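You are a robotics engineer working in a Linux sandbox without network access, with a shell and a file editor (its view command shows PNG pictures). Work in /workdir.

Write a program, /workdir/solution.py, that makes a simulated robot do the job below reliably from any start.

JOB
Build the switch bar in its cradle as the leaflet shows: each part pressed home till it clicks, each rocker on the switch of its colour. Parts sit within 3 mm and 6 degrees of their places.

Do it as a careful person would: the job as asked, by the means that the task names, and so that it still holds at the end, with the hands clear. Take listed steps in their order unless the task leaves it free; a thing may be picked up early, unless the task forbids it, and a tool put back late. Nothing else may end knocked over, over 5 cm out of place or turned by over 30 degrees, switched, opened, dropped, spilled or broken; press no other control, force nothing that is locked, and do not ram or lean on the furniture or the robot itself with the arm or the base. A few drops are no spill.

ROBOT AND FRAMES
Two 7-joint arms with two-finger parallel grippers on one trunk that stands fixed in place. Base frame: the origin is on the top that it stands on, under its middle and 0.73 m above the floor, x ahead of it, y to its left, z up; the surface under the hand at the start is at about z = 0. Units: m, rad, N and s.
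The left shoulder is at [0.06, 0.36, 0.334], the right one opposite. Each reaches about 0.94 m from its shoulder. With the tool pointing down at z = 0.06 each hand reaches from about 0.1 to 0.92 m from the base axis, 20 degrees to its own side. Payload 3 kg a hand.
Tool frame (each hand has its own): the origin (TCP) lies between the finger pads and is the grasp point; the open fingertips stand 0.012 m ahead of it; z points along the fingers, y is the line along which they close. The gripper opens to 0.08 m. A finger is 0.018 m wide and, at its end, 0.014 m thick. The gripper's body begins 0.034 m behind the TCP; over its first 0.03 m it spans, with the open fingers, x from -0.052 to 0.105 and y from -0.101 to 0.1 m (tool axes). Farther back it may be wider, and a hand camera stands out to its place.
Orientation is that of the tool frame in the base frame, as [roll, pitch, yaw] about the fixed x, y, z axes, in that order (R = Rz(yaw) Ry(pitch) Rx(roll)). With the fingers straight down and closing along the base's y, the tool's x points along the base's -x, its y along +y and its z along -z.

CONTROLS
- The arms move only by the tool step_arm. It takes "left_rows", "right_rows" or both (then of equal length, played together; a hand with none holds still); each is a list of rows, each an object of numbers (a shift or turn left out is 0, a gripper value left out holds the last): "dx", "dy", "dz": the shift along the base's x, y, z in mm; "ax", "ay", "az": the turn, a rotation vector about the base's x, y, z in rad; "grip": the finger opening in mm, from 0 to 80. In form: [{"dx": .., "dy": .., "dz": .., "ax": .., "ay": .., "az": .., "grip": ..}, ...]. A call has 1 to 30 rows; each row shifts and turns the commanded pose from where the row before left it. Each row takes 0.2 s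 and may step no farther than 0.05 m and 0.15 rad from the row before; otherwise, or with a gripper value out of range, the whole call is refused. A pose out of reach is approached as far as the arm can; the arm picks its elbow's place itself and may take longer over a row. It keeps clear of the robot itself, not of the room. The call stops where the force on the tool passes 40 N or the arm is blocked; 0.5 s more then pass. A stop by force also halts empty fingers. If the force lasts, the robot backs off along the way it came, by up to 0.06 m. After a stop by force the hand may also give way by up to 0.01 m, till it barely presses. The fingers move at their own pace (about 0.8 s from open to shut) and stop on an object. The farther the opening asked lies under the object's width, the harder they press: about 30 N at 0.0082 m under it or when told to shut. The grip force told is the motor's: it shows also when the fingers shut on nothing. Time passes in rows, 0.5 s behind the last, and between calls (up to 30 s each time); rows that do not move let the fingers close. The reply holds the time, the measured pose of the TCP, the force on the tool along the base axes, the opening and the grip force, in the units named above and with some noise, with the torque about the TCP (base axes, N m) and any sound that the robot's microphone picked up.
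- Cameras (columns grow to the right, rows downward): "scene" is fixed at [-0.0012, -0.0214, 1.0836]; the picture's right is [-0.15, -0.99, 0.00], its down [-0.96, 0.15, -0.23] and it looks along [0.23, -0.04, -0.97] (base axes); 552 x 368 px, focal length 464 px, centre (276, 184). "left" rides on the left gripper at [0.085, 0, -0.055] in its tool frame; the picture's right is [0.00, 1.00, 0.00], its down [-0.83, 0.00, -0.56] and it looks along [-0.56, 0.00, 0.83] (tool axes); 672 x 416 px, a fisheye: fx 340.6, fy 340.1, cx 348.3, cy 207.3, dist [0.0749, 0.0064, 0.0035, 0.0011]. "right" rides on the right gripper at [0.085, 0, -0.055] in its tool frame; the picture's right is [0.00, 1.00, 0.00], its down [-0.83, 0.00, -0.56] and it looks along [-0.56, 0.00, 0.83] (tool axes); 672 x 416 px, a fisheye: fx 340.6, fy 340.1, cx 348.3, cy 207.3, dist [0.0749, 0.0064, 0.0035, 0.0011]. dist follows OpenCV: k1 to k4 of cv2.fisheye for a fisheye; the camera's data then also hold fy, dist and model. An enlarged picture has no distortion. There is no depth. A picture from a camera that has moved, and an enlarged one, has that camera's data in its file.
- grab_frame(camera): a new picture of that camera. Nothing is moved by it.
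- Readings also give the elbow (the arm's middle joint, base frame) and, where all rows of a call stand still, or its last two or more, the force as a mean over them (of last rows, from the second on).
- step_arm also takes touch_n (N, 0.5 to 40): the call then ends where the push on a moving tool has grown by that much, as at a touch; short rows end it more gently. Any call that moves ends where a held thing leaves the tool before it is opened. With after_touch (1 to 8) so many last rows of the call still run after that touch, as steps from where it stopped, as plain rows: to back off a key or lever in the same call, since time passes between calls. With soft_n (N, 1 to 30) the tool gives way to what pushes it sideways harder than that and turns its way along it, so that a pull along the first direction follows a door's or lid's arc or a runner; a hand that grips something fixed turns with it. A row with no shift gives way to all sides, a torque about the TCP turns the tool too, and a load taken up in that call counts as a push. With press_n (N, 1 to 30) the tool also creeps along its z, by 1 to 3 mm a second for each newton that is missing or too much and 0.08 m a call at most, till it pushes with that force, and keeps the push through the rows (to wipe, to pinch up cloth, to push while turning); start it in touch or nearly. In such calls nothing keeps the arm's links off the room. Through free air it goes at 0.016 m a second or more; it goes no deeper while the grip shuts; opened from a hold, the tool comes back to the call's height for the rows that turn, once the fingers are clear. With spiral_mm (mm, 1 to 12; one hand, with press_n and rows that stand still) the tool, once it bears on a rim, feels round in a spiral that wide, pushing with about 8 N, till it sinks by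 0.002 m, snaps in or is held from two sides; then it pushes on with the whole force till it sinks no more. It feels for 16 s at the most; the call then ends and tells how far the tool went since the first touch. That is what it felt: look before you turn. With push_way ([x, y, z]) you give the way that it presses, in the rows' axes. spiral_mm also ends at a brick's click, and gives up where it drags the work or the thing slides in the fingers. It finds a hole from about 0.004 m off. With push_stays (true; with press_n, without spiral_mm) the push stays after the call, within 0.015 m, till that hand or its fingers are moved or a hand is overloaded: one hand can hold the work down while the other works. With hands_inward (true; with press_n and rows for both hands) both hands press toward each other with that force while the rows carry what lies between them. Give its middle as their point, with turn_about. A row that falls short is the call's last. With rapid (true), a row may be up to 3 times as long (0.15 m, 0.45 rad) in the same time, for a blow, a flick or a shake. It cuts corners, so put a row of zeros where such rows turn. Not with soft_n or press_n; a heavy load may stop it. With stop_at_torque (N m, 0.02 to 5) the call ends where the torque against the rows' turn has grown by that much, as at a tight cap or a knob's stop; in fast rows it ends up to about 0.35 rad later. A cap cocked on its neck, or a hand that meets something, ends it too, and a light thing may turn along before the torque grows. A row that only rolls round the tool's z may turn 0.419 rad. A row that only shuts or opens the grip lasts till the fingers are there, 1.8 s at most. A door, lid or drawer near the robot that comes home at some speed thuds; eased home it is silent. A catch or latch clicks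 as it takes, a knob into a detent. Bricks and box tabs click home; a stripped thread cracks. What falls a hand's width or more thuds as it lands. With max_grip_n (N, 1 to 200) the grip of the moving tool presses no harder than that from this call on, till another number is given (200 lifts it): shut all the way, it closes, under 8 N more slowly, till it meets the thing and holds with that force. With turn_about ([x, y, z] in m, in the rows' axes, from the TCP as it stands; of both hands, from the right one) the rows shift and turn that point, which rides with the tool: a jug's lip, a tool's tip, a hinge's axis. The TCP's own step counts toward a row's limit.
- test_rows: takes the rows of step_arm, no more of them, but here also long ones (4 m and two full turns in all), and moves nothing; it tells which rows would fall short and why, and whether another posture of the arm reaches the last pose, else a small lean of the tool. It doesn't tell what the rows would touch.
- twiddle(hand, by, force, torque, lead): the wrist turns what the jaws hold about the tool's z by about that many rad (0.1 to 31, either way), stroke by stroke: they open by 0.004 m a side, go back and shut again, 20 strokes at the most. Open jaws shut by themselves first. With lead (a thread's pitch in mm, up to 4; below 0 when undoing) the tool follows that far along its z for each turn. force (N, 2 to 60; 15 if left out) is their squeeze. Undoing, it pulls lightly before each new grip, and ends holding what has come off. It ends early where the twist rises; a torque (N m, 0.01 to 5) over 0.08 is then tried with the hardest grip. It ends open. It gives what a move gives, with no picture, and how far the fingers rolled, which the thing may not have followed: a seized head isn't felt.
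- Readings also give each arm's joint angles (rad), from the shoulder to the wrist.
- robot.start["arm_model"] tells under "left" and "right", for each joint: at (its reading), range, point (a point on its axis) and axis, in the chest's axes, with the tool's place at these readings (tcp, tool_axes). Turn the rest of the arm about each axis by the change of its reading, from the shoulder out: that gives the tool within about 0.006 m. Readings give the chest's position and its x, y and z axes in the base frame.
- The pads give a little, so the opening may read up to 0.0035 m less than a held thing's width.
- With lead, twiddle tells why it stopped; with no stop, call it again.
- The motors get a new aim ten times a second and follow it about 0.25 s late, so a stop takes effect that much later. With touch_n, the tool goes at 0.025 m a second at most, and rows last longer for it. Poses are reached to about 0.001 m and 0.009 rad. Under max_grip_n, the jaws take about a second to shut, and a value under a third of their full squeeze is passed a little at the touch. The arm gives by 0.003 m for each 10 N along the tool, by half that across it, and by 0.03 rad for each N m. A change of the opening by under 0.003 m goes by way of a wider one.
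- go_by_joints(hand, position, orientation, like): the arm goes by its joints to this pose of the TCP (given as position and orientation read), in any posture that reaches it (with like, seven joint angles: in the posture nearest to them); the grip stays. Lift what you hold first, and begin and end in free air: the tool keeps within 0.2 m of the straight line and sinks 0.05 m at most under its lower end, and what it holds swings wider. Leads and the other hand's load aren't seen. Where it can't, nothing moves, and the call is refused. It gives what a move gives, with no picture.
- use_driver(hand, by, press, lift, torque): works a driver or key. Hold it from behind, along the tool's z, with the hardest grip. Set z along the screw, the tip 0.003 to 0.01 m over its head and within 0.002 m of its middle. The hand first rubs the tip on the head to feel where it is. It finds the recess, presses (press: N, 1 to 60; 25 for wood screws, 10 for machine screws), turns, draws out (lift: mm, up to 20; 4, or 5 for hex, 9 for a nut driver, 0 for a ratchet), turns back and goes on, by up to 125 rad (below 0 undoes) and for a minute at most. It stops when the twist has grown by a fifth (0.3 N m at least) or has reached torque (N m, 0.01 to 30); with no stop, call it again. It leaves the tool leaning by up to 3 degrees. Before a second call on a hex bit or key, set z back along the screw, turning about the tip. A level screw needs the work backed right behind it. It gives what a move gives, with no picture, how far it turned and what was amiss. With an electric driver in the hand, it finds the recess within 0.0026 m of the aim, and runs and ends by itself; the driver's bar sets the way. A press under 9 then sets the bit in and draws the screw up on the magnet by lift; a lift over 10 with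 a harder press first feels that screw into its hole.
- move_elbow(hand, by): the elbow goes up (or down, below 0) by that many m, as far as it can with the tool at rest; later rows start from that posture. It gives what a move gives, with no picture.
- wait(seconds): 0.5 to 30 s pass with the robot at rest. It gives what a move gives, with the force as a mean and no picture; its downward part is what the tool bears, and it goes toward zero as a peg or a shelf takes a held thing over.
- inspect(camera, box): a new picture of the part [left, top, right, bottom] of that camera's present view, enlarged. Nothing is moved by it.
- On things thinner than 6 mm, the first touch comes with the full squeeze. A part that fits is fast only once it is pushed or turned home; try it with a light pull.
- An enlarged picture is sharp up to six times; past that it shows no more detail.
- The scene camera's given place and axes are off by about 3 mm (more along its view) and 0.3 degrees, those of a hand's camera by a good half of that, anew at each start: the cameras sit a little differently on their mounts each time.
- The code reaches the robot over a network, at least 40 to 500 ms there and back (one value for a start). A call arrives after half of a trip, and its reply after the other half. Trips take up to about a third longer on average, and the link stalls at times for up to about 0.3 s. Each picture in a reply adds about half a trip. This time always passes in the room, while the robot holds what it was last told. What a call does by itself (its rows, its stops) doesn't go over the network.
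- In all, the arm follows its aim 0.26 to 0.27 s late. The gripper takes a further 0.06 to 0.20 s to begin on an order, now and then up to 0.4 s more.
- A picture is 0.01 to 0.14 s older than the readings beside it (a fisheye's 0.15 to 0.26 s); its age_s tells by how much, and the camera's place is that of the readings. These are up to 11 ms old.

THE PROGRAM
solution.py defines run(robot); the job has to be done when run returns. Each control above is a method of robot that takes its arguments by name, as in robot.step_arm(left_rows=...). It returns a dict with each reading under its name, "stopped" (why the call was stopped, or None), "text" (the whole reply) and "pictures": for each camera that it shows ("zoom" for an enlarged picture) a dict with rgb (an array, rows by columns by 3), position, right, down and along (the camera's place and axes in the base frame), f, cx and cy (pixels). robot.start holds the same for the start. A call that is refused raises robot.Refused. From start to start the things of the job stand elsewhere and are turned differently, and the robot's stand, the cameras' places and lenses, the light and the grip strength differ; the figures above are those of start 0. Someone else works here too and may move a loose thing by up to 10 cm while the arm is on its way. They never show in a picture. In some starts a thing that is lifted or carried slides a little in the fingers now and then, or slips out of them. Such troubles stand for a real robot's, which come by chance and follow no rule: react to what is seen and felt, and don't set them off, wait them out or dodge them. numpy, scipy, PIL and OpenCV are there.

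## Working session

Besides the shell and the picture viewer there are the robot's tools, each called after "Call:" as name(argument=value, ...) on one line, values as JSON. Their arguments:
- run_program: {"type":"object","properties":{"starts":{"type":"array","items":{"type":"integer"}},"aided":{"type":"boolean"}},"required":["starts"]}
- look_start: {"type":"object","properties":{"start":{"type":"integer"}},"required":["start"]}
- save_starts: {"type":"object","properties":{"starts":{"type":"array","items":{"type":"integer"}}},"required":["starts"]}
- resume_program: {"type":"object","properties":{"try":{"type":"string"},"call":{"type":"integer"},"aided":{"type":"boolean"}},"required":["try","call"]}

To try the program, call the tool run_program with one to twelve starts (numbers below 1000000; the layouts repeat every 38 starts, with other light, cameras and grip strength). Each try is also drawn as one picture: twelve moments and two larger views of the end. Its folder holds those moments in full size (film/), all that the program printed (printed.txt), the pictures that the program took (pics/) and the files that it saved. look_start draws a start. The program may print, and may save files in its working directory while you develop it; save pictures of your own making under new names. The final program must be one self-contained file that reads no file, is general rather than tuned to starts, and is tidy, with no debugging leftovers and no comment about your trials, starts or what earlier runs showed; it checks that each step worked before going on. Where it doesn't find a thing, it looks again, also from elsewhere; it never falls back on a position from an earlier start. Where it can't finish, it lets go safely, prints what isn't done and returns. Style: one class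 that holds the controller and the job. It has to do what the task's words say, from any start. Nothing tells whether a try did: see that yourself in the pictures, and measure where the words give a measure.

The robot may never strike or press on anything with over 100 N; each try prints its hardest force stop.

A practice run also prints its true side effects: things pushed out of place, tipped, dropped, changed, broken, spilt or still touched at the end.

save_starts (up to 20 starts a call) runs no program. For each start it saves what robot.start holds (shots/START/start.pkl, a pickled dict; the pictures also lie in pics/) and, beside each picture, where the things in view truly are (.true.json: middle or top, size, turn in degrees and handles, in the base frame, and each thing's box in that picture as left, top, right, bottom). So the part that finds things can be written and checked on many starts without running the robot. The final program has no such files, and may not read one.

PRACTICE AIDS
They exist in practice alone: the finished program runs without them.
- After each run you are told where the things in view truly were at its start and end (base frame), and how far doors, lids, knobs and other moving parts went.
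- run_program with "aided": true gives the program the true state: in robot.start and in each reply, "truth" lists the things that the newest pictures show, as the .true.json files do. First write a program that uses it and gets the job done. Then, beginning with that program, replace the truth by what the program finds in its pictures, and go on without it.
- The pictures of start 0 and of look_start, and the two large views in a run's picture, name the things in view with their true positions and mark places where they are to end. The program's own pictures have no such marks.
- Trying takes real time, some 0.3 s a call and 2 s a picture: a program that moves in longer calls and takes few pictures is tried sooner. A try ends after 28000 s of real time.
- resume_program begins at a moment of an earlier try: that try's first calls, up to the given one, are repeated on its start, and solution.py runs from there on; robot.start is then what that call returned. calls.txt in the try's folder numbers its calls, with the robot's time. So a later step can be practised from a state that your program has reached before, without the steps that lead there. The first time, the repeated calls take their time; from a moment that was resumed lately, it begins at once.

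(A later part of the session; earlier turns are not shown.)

Call:
run_program(starts=[36,14,18,21,22,23,24,25,26,27], aided=true)

```text
start 36: the program ran to its end; ended at 1096 s after 479 calls; force stops 0; side effects: none; picture: runs/034_start36/film.png
truly, at the start (base frame, m): grey back box middle [0.35, 0.13, 0.013], turned 92.0 degrees; red terminal strip middle [0.229, -0.107, 0.008], turned -79.0 degrees; blue terminal strip middle [0.349, -0.017, 0.008], turned 25.0 degrees; black grid middle [0.44, 0.2, 0.015], turned -90.0 degrees; black pilot module middle [0.072, 0.24, 0.014], turned -50.0 degrees; red switch module middle [0.229, 0.312, 0.013], turned -15.0 degrees; blue switch module middle [0.206, 0.244, 0.013], turned -8.0 degrees; grey dimmer module middle [0.153, 0.288, 0.014], turned -84.0 degrees; white outlet module middle [0.542, 0.246, 0.011], turned 12.0 degrees; white outlet module middle [0.123, 0.131, 0.011], turned -169.0 degrees; white face plate middle [0.44, -0.02, 0.015], turned -90.0 degrees; orange lens middle [0.154, 0.028, 0.007], turned -159.0 degrees; red rocker middle [0.276, -0.185, 0.006], turned 142.0 degrees; blue rocker middle [0.073, 0.035, 0.006], turned -65.0 degrees; cream dimmer knob middle [0.367, -0.238, 0.008], turned -166.0 degrees; switch bar leaflet middle [0.594, -0.018, 0.133], turned -91.0 degrees
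truly, at the end (base frame, m): grey back box middle [0.246, 0.089, 0.021], turned -90.0 degrees; blue terminal strip middle [0.246, 0.049, 0.019], turned 90.0 degrees; black grid middle [0.246, 0.089, 0.034], turned -90.0 degrees; black pilot module middle [0.246, 0.15, 0.043], turned -90.0 degrees; red switch module middle [0.246, 0.125, 0.042], turned -90.0 degrees; blue switch module middle [0.246, 0.101, 0.042], turned -90.0 degrees; grey dimmer module middle [0.246, 0.077, 0.043], turned -90.0 degrees; white outlet module middle [0.246, 0.03, 0.04], turned -90.0 degrees; white outlet module middle [0.246, 0.054, 0.04], turned 90.0 degrees; white face plate middle [0.246, 0.089, 0.044], turned -90.0 degrees; orange lens middle [0.246, 0.15, 0.057], turned 111.0 degrees; red rocker middle [0.246, 0.126, 0.056], turned 90.0 degrees; blue rocker middle [0.246, 0.101, 0.056], turned -90.0 degrees; cream dimmer knob middle [0.246, 0.077, 0.058], turned -171.0 degrees; yellow bulb middle [0.385, 0.71, 0.041], turned -90.0 degrees; yellow fuse middle [0.37, 0.625, 0.014], turned -90.0 degrees
The switch bar is built.
pilot:reloc red switch:reach dimmer:reloc dimmer:gone second outlet:reloc face plate:seat0.53 blue rocker:reloc blue rocker:DROP(t6 d157 left206 z56) blue rocker:slid-1

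start 14: the program ran to its end; ended at 948 s after 469 calls; force stops 0; side effects: none; picture: runs/034_start14/film.png
truly, at the start (base frame, m): grey back box middle [0.398, -0.108, 0.013], turned -82.0 degrees; red terminal strip middle [0.413, -0.309, 0.008], turned -147.0 degrees; blue terminal strip middle [0.471, -0.452, 0.008], turned -165.0 degrees; black grid middle [0.49, 0.0, 0.015], turned -90.0 degrees; black pilot module middle [0.435, 0.113, 0.014], turned 2.0 degrees; red switch module middle [0.208, -0.122, 0.013], turned -48.0 degrees; blue switch module middle [0.236, 0.103, 0.013], turned 116.0 degrees; grey dimmer module middle [0.204, -0.051, 0.014], turned -161.0 degrees; white outlet module middle [0.315, 0.065, 0.011], turned -31.0 degrees; white outlet module middle [0.396, 0.028, 0.011], turned -55.0 degrees; white face plate middle [0.49, -0.22, 0.015], turned -90.0 degrees; orange lens middle [0.355, -0.246, 0.007], turned -34.0 degrees; red rocker middle [0.131, -0.104, 0.006], turned -169.0 degrees; blue rocker middle [0.19, -0.37, 0.006], turned 17.0 degrees; cream dimmer knob middle [0.282, -0.266, 0.008], turned -98.0 degrees; switch bar leaflet middle [0.635, -0.101, 0.133], turned -90.0 degrees
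truly, at the end (base frame, m): grey back box middle [0.296, -0.11, 0.021], turned -90.0 degrees; black grid middle [0.296, -0.11, 0.034], turned -90.0 degrees; black pilot module middle [0.296, -0.05, 0.043], turned 90.0 degrees; red switch module middle [0.296, -0.074, 0.042], turned -90.0 degrees; blue switch module middle [0.296, -0.098, 0.042], turned -90.0 degrees; grey dimmer module middle [0.296, -0.122, 0.043], turned -90.0 degrees; white outlet module middle [0.296, -0.146, 0.04], turned -90.0 degrees; white outlet module middle [0.296, -0.17, 0.04], turned -90.0 degrees; white face plate middle [0.296, -0.11, 0.043], turned -90.0 degrees; orange lens middle [0.296, -0.051, 0.057], turned -34.0 degrees; red rocker middle [0.296, -0.074, 0.056], turned -90.0 degrees; blue rocker middle [0.296, -0.098, 0.056], turned 90.0 degrees; cream dimmer knob middle [0.296, -0.122, 0.058], turned -54.0 degrees; yellow bulb middle [0.435, 0.51, 0.041], turned -90.0 degrees; bulb stand middle [0.435, 0.57, 0.01], turned -90.0 degrees; wooden lamp base middle [0.305, 0.47, 0.017], turned -90.0 degrees
The switch bar is built.
grid:joints pilot:slid2 blue switch:reach blue switch:JOINTS? blue switch:JOINTS? blue switch:reloc blue switch:JOINTS? blue switch:JOINTS? blue switch:JOINTS? blue switch:JOINTS? blue switch:reloc blue switch:JOINTS? blue switch:JOINTS? blue switch:reloc blue switch:JOINTS? blue switch:JOINTS? blue switch:reloc blue switch:JOINTS? blue switch:JOINTS? blue switch:reloc blue switch:JOINTS? blue switch:JOINTS? blue switch:reloc blue switch:JOINTS? blue switch:JOINTS? first outlet:DROP(t6 d48 left166 z67) blue rocker:reloc blue rocker:reach

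start 18: the program ran to its end; ended at 1366 s after 745 calls; force stops 0; side effects: none; picture: runs/034_start18/film.png
truly, at the start (base frame, m): grey back box middle [0.178, 0.039, 0.013], turned -85.0 degrees; red terminal strip middle [0.171, -0.308, 0.008], turned -100.0 degrees; blue terminal strip middle [0.228, -0.489, 0.008], turned -121.0 degrees; black grid middle [0.482, -0.07, 0.015], turned -90.0 degrees; black pilot module middle [0.41, -0.059, 0.014], turned 124.0 degrees; red switch module middle [0.29, -0.03, 0.013], turned -37.0 degrees; blue switch module middle [0.163, -0.14, 0.013], turned 69.0 degrees; grey dimmer module middle [0.208, -0.2, 0.014], turned 169.0 degrees; white outlet module middle [0.399, 0.036, 0.011], turned -71.0 degrees; white outlet module middle [0.487, 0.135, 0.011], turned -37.0 degrees; white face plate middle [0.483, -0.29, 0.015], turned -90.0 degrees; orange lens middle [0.382, -0.117, 0.007], turned 97.0 degrees; red rocker middle [0.392, -0.269, 0.006], turned 79.0 degrees; blue rocker middle [0.509, -0.437, 0.006], turned 62.0 degrees; cream dimmer knob middle [0.367, -0.346, 0.008], turned -122.0 degrees; switch bar leaflet middle [0.644, -0.207, 0.133], turned -89.0 degrees
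truly, at the end (base frame, m): grey back box middle [0.296, -0.21, 0.021], turned -90.0 degrees; black grid middle [0.296, -0.21, 0.034], turned -90.0 degrees; black pilot module middle [0.296, -0.15, 0.043], turned 90.0 degrees; red switch module middle [0.296, -0.174, 0.042], turned -90.0 degrees; blue switch module middle [0.296, -0.198, 0.042], turned 90.0 degrees; grey dimmer module middle [0.296, -0.222, 0.043], turned 90.0 degrees; white outlet module middle [0.296, -0.27, 0.04], turned -90.0 degrees; white outlet module middle [0.296, -0.246, 0.04], turned -90.0 degrees; white face plate middle [0.296, -0.21, 0.043], turned -90.0 degrees; orange lens middle [0.296, -0.15, 0.057], turned 127.0 degrees; red rocker middle [0.296, -0.174, 0.056], turned -90.0 degrees; blue rocker middle [0.296, -0.198, 0.056], turned -90.0 degrees; cream dimmer knob middle [0.296, -0.222, 0.058], turned -122.0 degrees; cream holder foot middle [0.335, 0.615, 0.012], turned -90.0 degrees; yellow bulb middle [0.435, 0.41, 0.041], turned -90.0 degrees; bulb stand middle [0.435, 0.47, 0.01], turned -90.0 degrees
The switch bar is built.
back box:gone red strip:joints red strip:reloc red strip:miss red strip:reloc red strip:joints red strip:reloc red strip:joints red strip:reach blue strip:joints blue strip:joints blue strip:JOINTS? blue strip:JOINTS? blue strip:joints blue switch:gone second outlet:slid2 red rocker:reloc

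start 21: the program ran to its end; ended at 665 s after 355 calls; force stops 0; side effects: none; picture: runs/034_start21/film.png
truly, at the start (base frame, m): grey back box middle [0.389, -0.063, 0.013], turned -94.0 degrees; red terminal strip middle [0.361, -0.311, 0.008], turned 66.0 degrees; blue terminal strip middle [0.142, -0.019, 0.008], turned 35.0 degrees; black grid middle [0.484, 0.036, 0.015], turned -89.0 degrees; black pilot module middle [0.206, -0.018, 0.014], turned -157.0 degrees; red switch module middle [0.144, 0.13, 0.013], turned 79.0 degrees; blue switch module middle [0.15, 0.197, 0.013], turned -124.0 degrees; grey dimmer module middle [0.34, 0.094, 0.014], turned -29.0 degrees; white outlet module middle [0.479, 0.206, 0.011], turned -8.0 degrees; white outlet module middle [0.167, 0.045, 0.011], turned 179.0 degrees; white face plate middle [0.489, -0.184, 0.015], turned -89.0 degrees; orange lens middle [0.209, -0.215, 0.007], turned 106.0 degrees; red rocker middle [0.203, -0.264, 0.006], turned -141.0 degrees; blue rocker middle [0.155, -0.232, 0.006], turned -19.0 degrees; cream dimmer knob middle [0.358, -0.203, 0.008], turned 140.0 degrees; frame rest middle [0.486, -0.074, 0.005], turned -89.0 degrees
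truly, at the end (base frame, m): grey back box middle [0.295, -0.06, 0.021], turned -90.0 degrees; red terminal strip middle [0.295, -0.02, 0.019], turned 90.0 degrees; black grid middle [0.295, -0.06, 0.034], turned -90.0 degrees; black pilot module middle [0.295, -0.001, 0.043], turned 90.0 degrees; red switch module middle [0.296, -0.024, 0.042], turned 90.0 degrees; blue switch module middle [0.296, -0.048, 0.042], turned 90.0 degrees; grey dimmer module middle [0.296, -0.073, 0.043], turned -90.0 degrees; white outlet module middle [0.295, -0.12, 0.04], turned -90.0 degrees; white outlet module middle [0.296, -0.096, 0.04], turned 90.0 degrees; white face plate middle [0.295, -0.06, 0.043], turned -90.0 degrees; orange lens middle [0.295, -0.001, 0.057], turned 136.0 degrees; red rocker middle [0.296, -0.025, 0.056], turned -89.0 degrees; blue rocker middle [0.296, -0.048, 0.056], turned -90.0 degrees; cream dimmer knob middle [0.296, -0.073, 0.058], turned 79.0 degrees; yellow bulb middle [0.435, 0.56, 0.041], turned -90.0 degrees; wooden lamp base middle [0.305, 0.52, 0.017], turned -90.0 degrees
The switch bar is built.
blue switch:reloc blue rocker:reloc

start 22: the program ran to its end; ended at 988 s after 437 calls; force stops 0; side effects: none; picture: runs/034_start22/film.png
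truly, at the start (base frame, m): grey back box middle [0.164, -0.138, 0.013], turned 94.0 degrees; red terminal strip middle [0.335, -0.328, 0.008], turned -118.0 degrees; blue terminal strip middle [0.378, -0.254, 0.008], turned -12.0 degrees; black grid middle [0.49, 0.1, 0.015], turned -90.0 degrees; black pilot module middle [0.381, -0.009, 0.014], turned -173.0 degrees; red switch module middle [0.193, 0.06, 0.013], turned -94.0 degrees; blue switch module middle [0.398, 0.052, 0.013], turned -150.0 degrees; grey dimmer module middle [0.396, 0.125, 0.014], turned 157.0 degrees; white outlet module middle [0.342, 0.167, 0.011], turned 150.0 degrees; white outlet module middle [0.207, 0.192, 0.011], turned 52.0 degrees; white face plate middle [0.49, -0.12, 0.015], turned -90.0 degrees; orange lens middle [0.345, -0.159, 0.007], turned 168.0 degrees; red rocker middle [0.326, -0.214, 0.006], turned -69.0 degrees; blue rocker middle [0.453, -0.276, 0.006], turned -62.0 degrees; cream dimmer knob middle [0.205, -0.005, 0.008], turned -136.0 degrees; switch bar leaflet middle [0.639, 0.008, 0.133], turned -89.0 degrees
truly, at the end (base frame, m): grey back box middle [0.294, -0.009, 0.021], turned -90.0 degrees; black grid middle [0.294, -0.009, 0.034], turned -90.0 degrees; black pilot module middle [0.295, 0.051, 0.043], turned -90.0 degrees; red switch module middle [0.295, 0.027, 0.042], turned -90.0 degrees; blue switch module middle [0.295, 0.003, 0.042], turned -90.0 degrees; grey dimmer module middle [0.295, -0.021, 0.043], turned 90.0 degrees; white outlet module middle [0.295, -0.045, 0.04], turned 90.0 degrees; white outlet module middle [0.295, -0.07, 0.04], turned -90.0 degrees; white face plate middle [0.294, -0.009, 0.043], turned -90.0 degrees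; orange lens middle [0.295, 0.05, 0.057], turned -177.0 degrees; red rocker middle [0.295, 0.027, 0.056], turned 90.0 degrees; blue rocker middle [0.295, 0.003, 0.056], turned -90.0 degrees; cream dimmer knob middle [0.295, -0.022, 0.058], turned 133.0 degrees; yellow bulb middle [0.435, 0.61, 0.041], turned -90.0 degrees; wooden lamp base middle [0.305, 0.57, 0.017], turned -90.0 degrees; nightlight middle [0.268, -0.629, 0.01], turned -93.0 degrees
The switch bar is built.
red switch:gone red switch:joints red switch:slid1 red rocker:DROP(t6 d200 left44 z82) red rocker:tilt90 red rocker:roll

start 23: the program ran to its end; ended at 697 s after 364 calls; force stops 0; side effects: none; picture: runs/034_start23/film.png
truly, at the start (base frame, m): grey back box middle [0.413, -0.016, 0.013], turned -90.0 degrees; red terminal strip middle [0.176, -0.05, 0.008], turned 81.0 degrees; blue terminal strip middle [0.243, -0.303, 0.008], turned 169.0 degrees; black grid middle [0.49, 0.1, 0.015], turned -90.0 degrees; black pilot module middle [0.466, 0.27, 0.014], turned 24.0 degrees; blue switch module middle [0.168, 0.048, 0.013], turned -12.0 degrees; grey dimmer module middle [0.415, 0.151, 0.014], turned 19.0 degrees; white outlet module middle [0.356, 0.23, 0.011], turned 85.0 degrees; white outlet module middle [0.315, -0.17, 0.011], turned 133.0 degrees; white face plate middle [0.49, -0.12, 0.015], turned -90.0 degrees; orange lens middle [0.388, -0.198, 0.007], turned 39.0 degrees; red rocker middle [0.231, -0.115, 0.006], turned 93.0 degrees; blue rocker middle [0.153, -0.163, 0.006], turned 171.0 degrees; cream dimmer knob middle [0.524, -0.249, 0.008], turned -96.0 degrees; switch bar leaflet middle [0.636, -0.01, 0.133], turned -90.0 degrees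; brass lamp shell middle [0.405, 0.295, 0.013], turned -90.0 degrees
truly, at the end (base frame, m): grey back box middle [0.295, -0.01, 0.021], turned -90.0 degrees; black grid middle [0.295, -0.01, 0.034], turned -90.0 degrees; black pilot module middle [0.296, 0.05, 0.043], turned -90.0 degrees; red switch module middle [0.295, 0.026, 0.042], turned 90.0 degrees; blue switch module middle [0.296, 0.002, 0.042], turned -90.0 degrees; grey dimmer module middle [0.296, -0.022, 0.043], turned -90.0 degrees; white outlet module middle [0.296, -0.046, 0.04], turned 90.0 degrees; white outlet module middle [0.296, -0.07, 0.04], turned 90.0 degrees; white face plate middle [0.295, -0.01, 0.044], turned -90.0 degrees; orange lens middle [0.296, 0.05, 0.057], turned 114.0 degrees; red rocker middle [0.295, 0.026, 0.056], turned -90.0 degrees; blue rocker middle [0.296, 0.002, 0.056], turned 90.0 degrees; cream dimmer knob middle [0.296, -0.022, 0.058], turned 160.0 degrees; yellow bulb middle [0.435, 0.61, 0.041], turned -90.0 degrees; wooden lamp base middle [0.305, 0.57, 0.017], turned -90.0 degrees; nightlight middle [0.267, -0.63, 0.01], turned -93.0 degrees
The switch bar is built.
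face plate:spiral red rocker:reloc

start 24: the program ran to its end; ended at 643 s after 355 calls; force stops 0; side effects: none; picture: runs/034_start24/film.png
truly, at the start (base frame, m): grey back box middle [0.158, -0.108, 0.013], turned -110.0 degrees; red terminal strip middle [0.377, -0.134, 0.008], turned 123.0 degrees; blue terminal strip middle [0.392, 0.035, 0.008], turned -82.0 degrees; black grid middle [0.487, 0.115, 0.015], turned -90.0 degrees; black pilot module middle [0.247, 0.247, 0.014], turned -23.0 degrees; red switch module middle [0.21, 0.339, 0.013], turned 118.0 degrees; blue switch module middle [0.393, 0.144, 0.013], turned -40.0 degrees; grey dimmer module middle [0.158, 0.046, 0.014], turned -138.0 degrees; white outlet module middle [0.182, 0.166, 0.011], turned -68.0 degrees; white outlet module middle [0.264, -0.058, 0.011], turned -176.0 degrees; white face plate middle [0.485, -0.105, 0.015], turned -90.0 degrees; orange lens middle [0.404, 0.221, 0.007], turned -122.0 degrees; red rocker middle [0.255, -0.131, 0.006], turned -23.0 degrees; blue rocker middle [0.309, -0.081, 0.006], turned 145.0 degrees; cream dimmer knob middle [0.413, -0.063, 0.008], turned 128.0 degrees; switch bar leaflet middle [0.639, 0.106, 0.133], turned -90.0 degrees
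truly, at the end (base frame, m): grey back box middle [0.294, 0.09, 0.021], turned -90.0 degrees; red terminal strip middle [0.294, 0.13, 0.019], turned 90.0 degrees; blue terminal strip middle [0.294, 0.05, 0.019], turned -90.0 degrees; black grid middle [0.294, 0.09, 0.034], turned -90.0 degrees; black pilot module middle [0.295, 0.15, 0.043], turned -90.0 degrees; red switch module middle [0.295, 0.126, 0.042], turned 90.0 degrees; blue switch module middle [0.295, 0.102, 0.042], turned -90.0 degrees; grey dimmer module middle [0.295, 0.078, 0.043], turned 90.0 degrees; white outlet module middle [0.295, 0.03, 0.04], turned -91.0 degrees; white outlet module middle [0.295, 0.055, 0.04], turned -90.0 degrees; white face plate middle [0.295, 0.09, 0.044], turned -90.0 degrees; orange lens middle [0.295, 0.151, 0.057], turned -62.0 degrees; red rocker middle [0.295, 0.126, 0.056], turned 90.0 degrees; blue rocker middle [0.295, 0.102, 0.056], turned 89.0 degrees; cream dimmer knob middle [0.295, 0.078, 0.058], turned 142.0 degrees; yellow bulb middle [0.435, 0.71, 0.041], turned -90.0 degrees
The switch bar is built.
blue strip:joints red switch:reloc

start 25: the program ran to its end; ended at 710 s after 359 calls; force stops 0; side effects: none; picture: runs/034_start25/film.png
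truly, at the start (base frame, m): grey back box middle [0.386, -0.026, 0.013], turned -89.0 degrees; red terminal strip middle [0.316, -0.207, 0.008], turned -14.0 degrees; blue terminal strip middle [0.542, -0.245, 0.008], turned -27.0 degrees; black grid middle [0.49, 0.1, 0.015], turned -90.0 degrees; black pilot module middle [0.209, -0.031, 0.014], turned 94.0 degrees; red switch module middle [0.16, 0.072, 0.013], turned -164.0 degrees; blue switch module middle [0.092, 0.107, 0.013], turned 68.0 degrees; grey dimmer module middle [0.33, 0.199, 0.014], turned 5.0 degrees; white outlet module middle [0.478, 0.348, 0.011], turned -74.0 degrees; white outlet module middle [0.493, 0.247, 0.011], turned 35.0 degrees; white face plate middle [0.49, -0.12, 0.015], turned -90.0 degrees; red rocker middle [0.114, -0.048, 0.006], turned -17.0 degrees; blue rocker middle [0.286, -0.345, 0.006], turned 123.0 degrees; cream dimmer knob middle [0.459, -0.355, 0.008], turned -103.0 degrees; test board leaflet middle [0.636, 0.57, 0.133], turned -90.0 degrees; switch bar leaflet middle [0.645, 0.03, 0.133], turned -90.0 degrees
truly, at the end (base frame, m): grey back box middle [0.295, -0.009, 0.021], turned -90.0 degrees; blue terminal strip middle [0.295, -0.049, 0.019], turned 90.0 degrees; black grid middle [0.295, -0.009, 0.034], turned -90.0 degrees; black pilot module middle [0.295, 0.051, 0.043], turned 90.0 degrees; red switch module middle [0.295, 0.027, 0.042], turned 90.0 degrees; blue switch module middle [0.295, 0.003, 0.042], turned -90.0 degrees; grey dimmer module middle [0.295, -0.021, 0.043], turned 90.0 degrees; white outlet module middle [0.295, -0.069, 0.04], turned -90.0 degrees; white outlet module middle [0.295, -0.045, 0.04], turned -90.0 degrees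; white face plate middle [0.295, -0.009, 0.043], turned -90.0 degrees; orange lens middle [0.295, 0.05, 0.057], turned 67.0 degrees; red rocker middle [0.295, 0.027, 0.056], turned 90.0 degrees; blue rocker middle [0.295, 0.003, 0.056], turned 90.0 degrees; cream dimmer knob middle [0.295, -0.021, 0.058], turned -28.0 degrees; yellow bulb middle [0.435, 0.61, 0.041], turned -90.0 degrees; wooden lamp base middle [0.305, 0.57, 0.017], turned -90.0 degrees
The switch bar is built.
blue strip:reloc second outlet:reloc

start 26: the program ran to its end; ended at 928 s after 389 calls; force stops 0; side effects: none; picture: runs/034_start26/film.png
truly, at the start (base frame, m): grey back box middle [0.397, 0.048, 0.013], turned -99.0 degrees; red terminal strip middle [0.24, -0.146, 0.008], turned -111.0 degrees; blue terminal strip middle [0.107, -0.038, 0.008], turned -86.0 degrees; black grid middle [0.493, 0.135, 0.015], turned -89.0 degrees; black pilot module middle [0.317, 0.202, 0.014], turned -116.0 degrees; red switch module middle [0.218, 0.107, 0.013], turned 31.0 degrees; blue switch module middle [0.501, 0.304, 0.013], turned 62.0 degrees; grey dimmer module middle [0.378, -0.15, 0.014], turned -48.0 degrees; white outlet module middle [0.383, 0.188, 0.011], turned -9.0 degrees; white outlet module middle [0.147, 0.092, 0.011], turned 139.0 degrees; white face plate middle [0.498, -0.085, 0.015], turned -89.0 degrees; orange lens middle [0.252, -0.216, 0.007], turned 147.0 degrees; red rocker middle [0.189, -0.149, 0.006], turned -177.0 degrees; blue rocker middle [0.407, -0.212, 0.006], turned 167.0 degrees; cream dimmer knob middle [0.403, -0.097, 0.008], turned -41.0 degrees; switch bar leaflet middle [0.646, 0.055, 0.133], turned -90.0 degrees
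truly, at the end (base frame, m): grey back box middle [0.295, 0.039, 0.021], turned -90.0 degrees; black grid middle [0.295, 0.039, 0.034], turned -90.0 degrees; black pilot module middle [0.296, 0.099, 0.043], turned -90.0 degrees; red switch module middle [0.295, 0.075, 0.042], turned -90.0 degrees; blue switch module middle [0.296, 0.051, 0.042], turned -90.0 degrees; grey dimmer module middle [0.295, 0.027, 0.043], turned -90.0 degrees; white outlet module middle [0.295, 0.003, 0.04], turned -90.0 degrees; white outlet module middle [0.295, -0.021, 0.04], turned 90.0 degrees; white face plate middle [0.295, 0.039, 0.043], turned -90.0 degrees; orange lens middle [0.296, 0.099, 0.057], turned -153.0 degrees; red rocker middle [0.295, 0.076, 0.056], turned -90.0 degrees; blue rocker middle [0.296, 0.051, 0.056], turned -90.0 degrees; cream dimmer knob middle [0.295, 0.027, 0.058], turned -11.0 degrees; yellow bulb middle [0.435, 0.66, 0.041], turned -90.0 degrees; wooden lamp base middle [0.305, 0.62, 0.017], turned -90.0 degrees; nightlight middle [0.267, -0.58, 0.01], turned -93.0 degrees
The switch bar is built.
blue strip:reloc blue strip:miss blue strip:reloc blue strip:joints blue strip:gone blue switch:reloc

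start 27: the program ran to its end; ended at 807 s after 367 calls; force stops 0; side effects: none; picture: runs/034_start27/film.png
truly, at the start (base frame, m): grey back box middle [0.336, -0.03, 0.013], turned -95.0 degrees; red terminal strip middle [0.376, -0.186, 0.008], turned -76.0 degrees; blue terminal strip middle [0.052, -0.154, 0.008], turned 73.0 degrees; black grid middle [0.44, 0.15, 0.015], turned -90.0 degrees; black pilot module middle [0.354, 0.184, 0.014], turned -54.0 degrees; red switch module middle [0.176, 0.082, 0.013], turned 107.0 degrees; blue switch module middle [0.137, 0.186, 0.013], turned -119.0 degrees; grey dimmer module middle [0.456, 0.294, 0.014], turned 112.0 degrees; white outlet module middle [0.358, 0.267, 0.011], turned 68.0 degrees; white outlet module middle [0.097, 0.077, 0.011], turned -47.0 degrees; white face plate middle [0.44, -0.07, 0.015], turned -90.0 degrees; red rocker middle [0.269, -0.267, 0.006], turned 22.0 degrees; blue rocker middle [0.367, -0.268, 0.006], turned -38.0 degrees; cream dimmer knob middle [0.297, -0.187, 0.008], turned 66.0 degrees; switch bar leaflet middle [0.596, 0.035, 0.133], turned -90.0 degrees; brass lamp shell middle [0.355, 0.345, 0.013], turned -90.0 degrees
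truly, at the end (base frame, m): grey back box middle [0.245, 0.04, 0.021], turned -90.0 degrees; red terminal strip middle [0.245, 0.08, 0.019], turned -90.0 degrees; black grid middle [0.245, 0.04, 0.034], turned -90.0 degrees; black pilot module middle [0.245, 0.1, 0.043], turned -90.0 degrees; red switch module middle [0.245, 0.076, 0.042], turned -90.0 degrees; blue switch module middle [0.245, 0.052, 0.042], turned 90.0 degrees; grey dimmer module middle [0.245, 0.028, 0.043], turned 89.0 degrees; white outlet module middle [0.245, 0.004, 0.04], turned 89.0 degrees; white outlet module middle [0.245, -0.02, 0.04], turned 90.0 degrees; white face plate middle [0.245, 0.04, 0.043], turned -90.0 degrees; orange lens middle [0.245, 0.1, 0.057], turned 53.0 degrees; red rocker middle [0.245, 0.076, 0.056], turned 90.0 degrees; blue rocker middle [0.245, 0.052, 0.056], turned 90.0 degrees; cream dimmer knob middle [0.245, 0.028, 0.058], turned 156.0 degrees; yellow bulb middle [0.385, 0.66, 0.041], turned -90.0 degrees; yellow fuse middle [0.37, 0.575, 0.014], turned -90.0 degrees
The switch bar is built.
red switch:reloc second outlet:reloc
```

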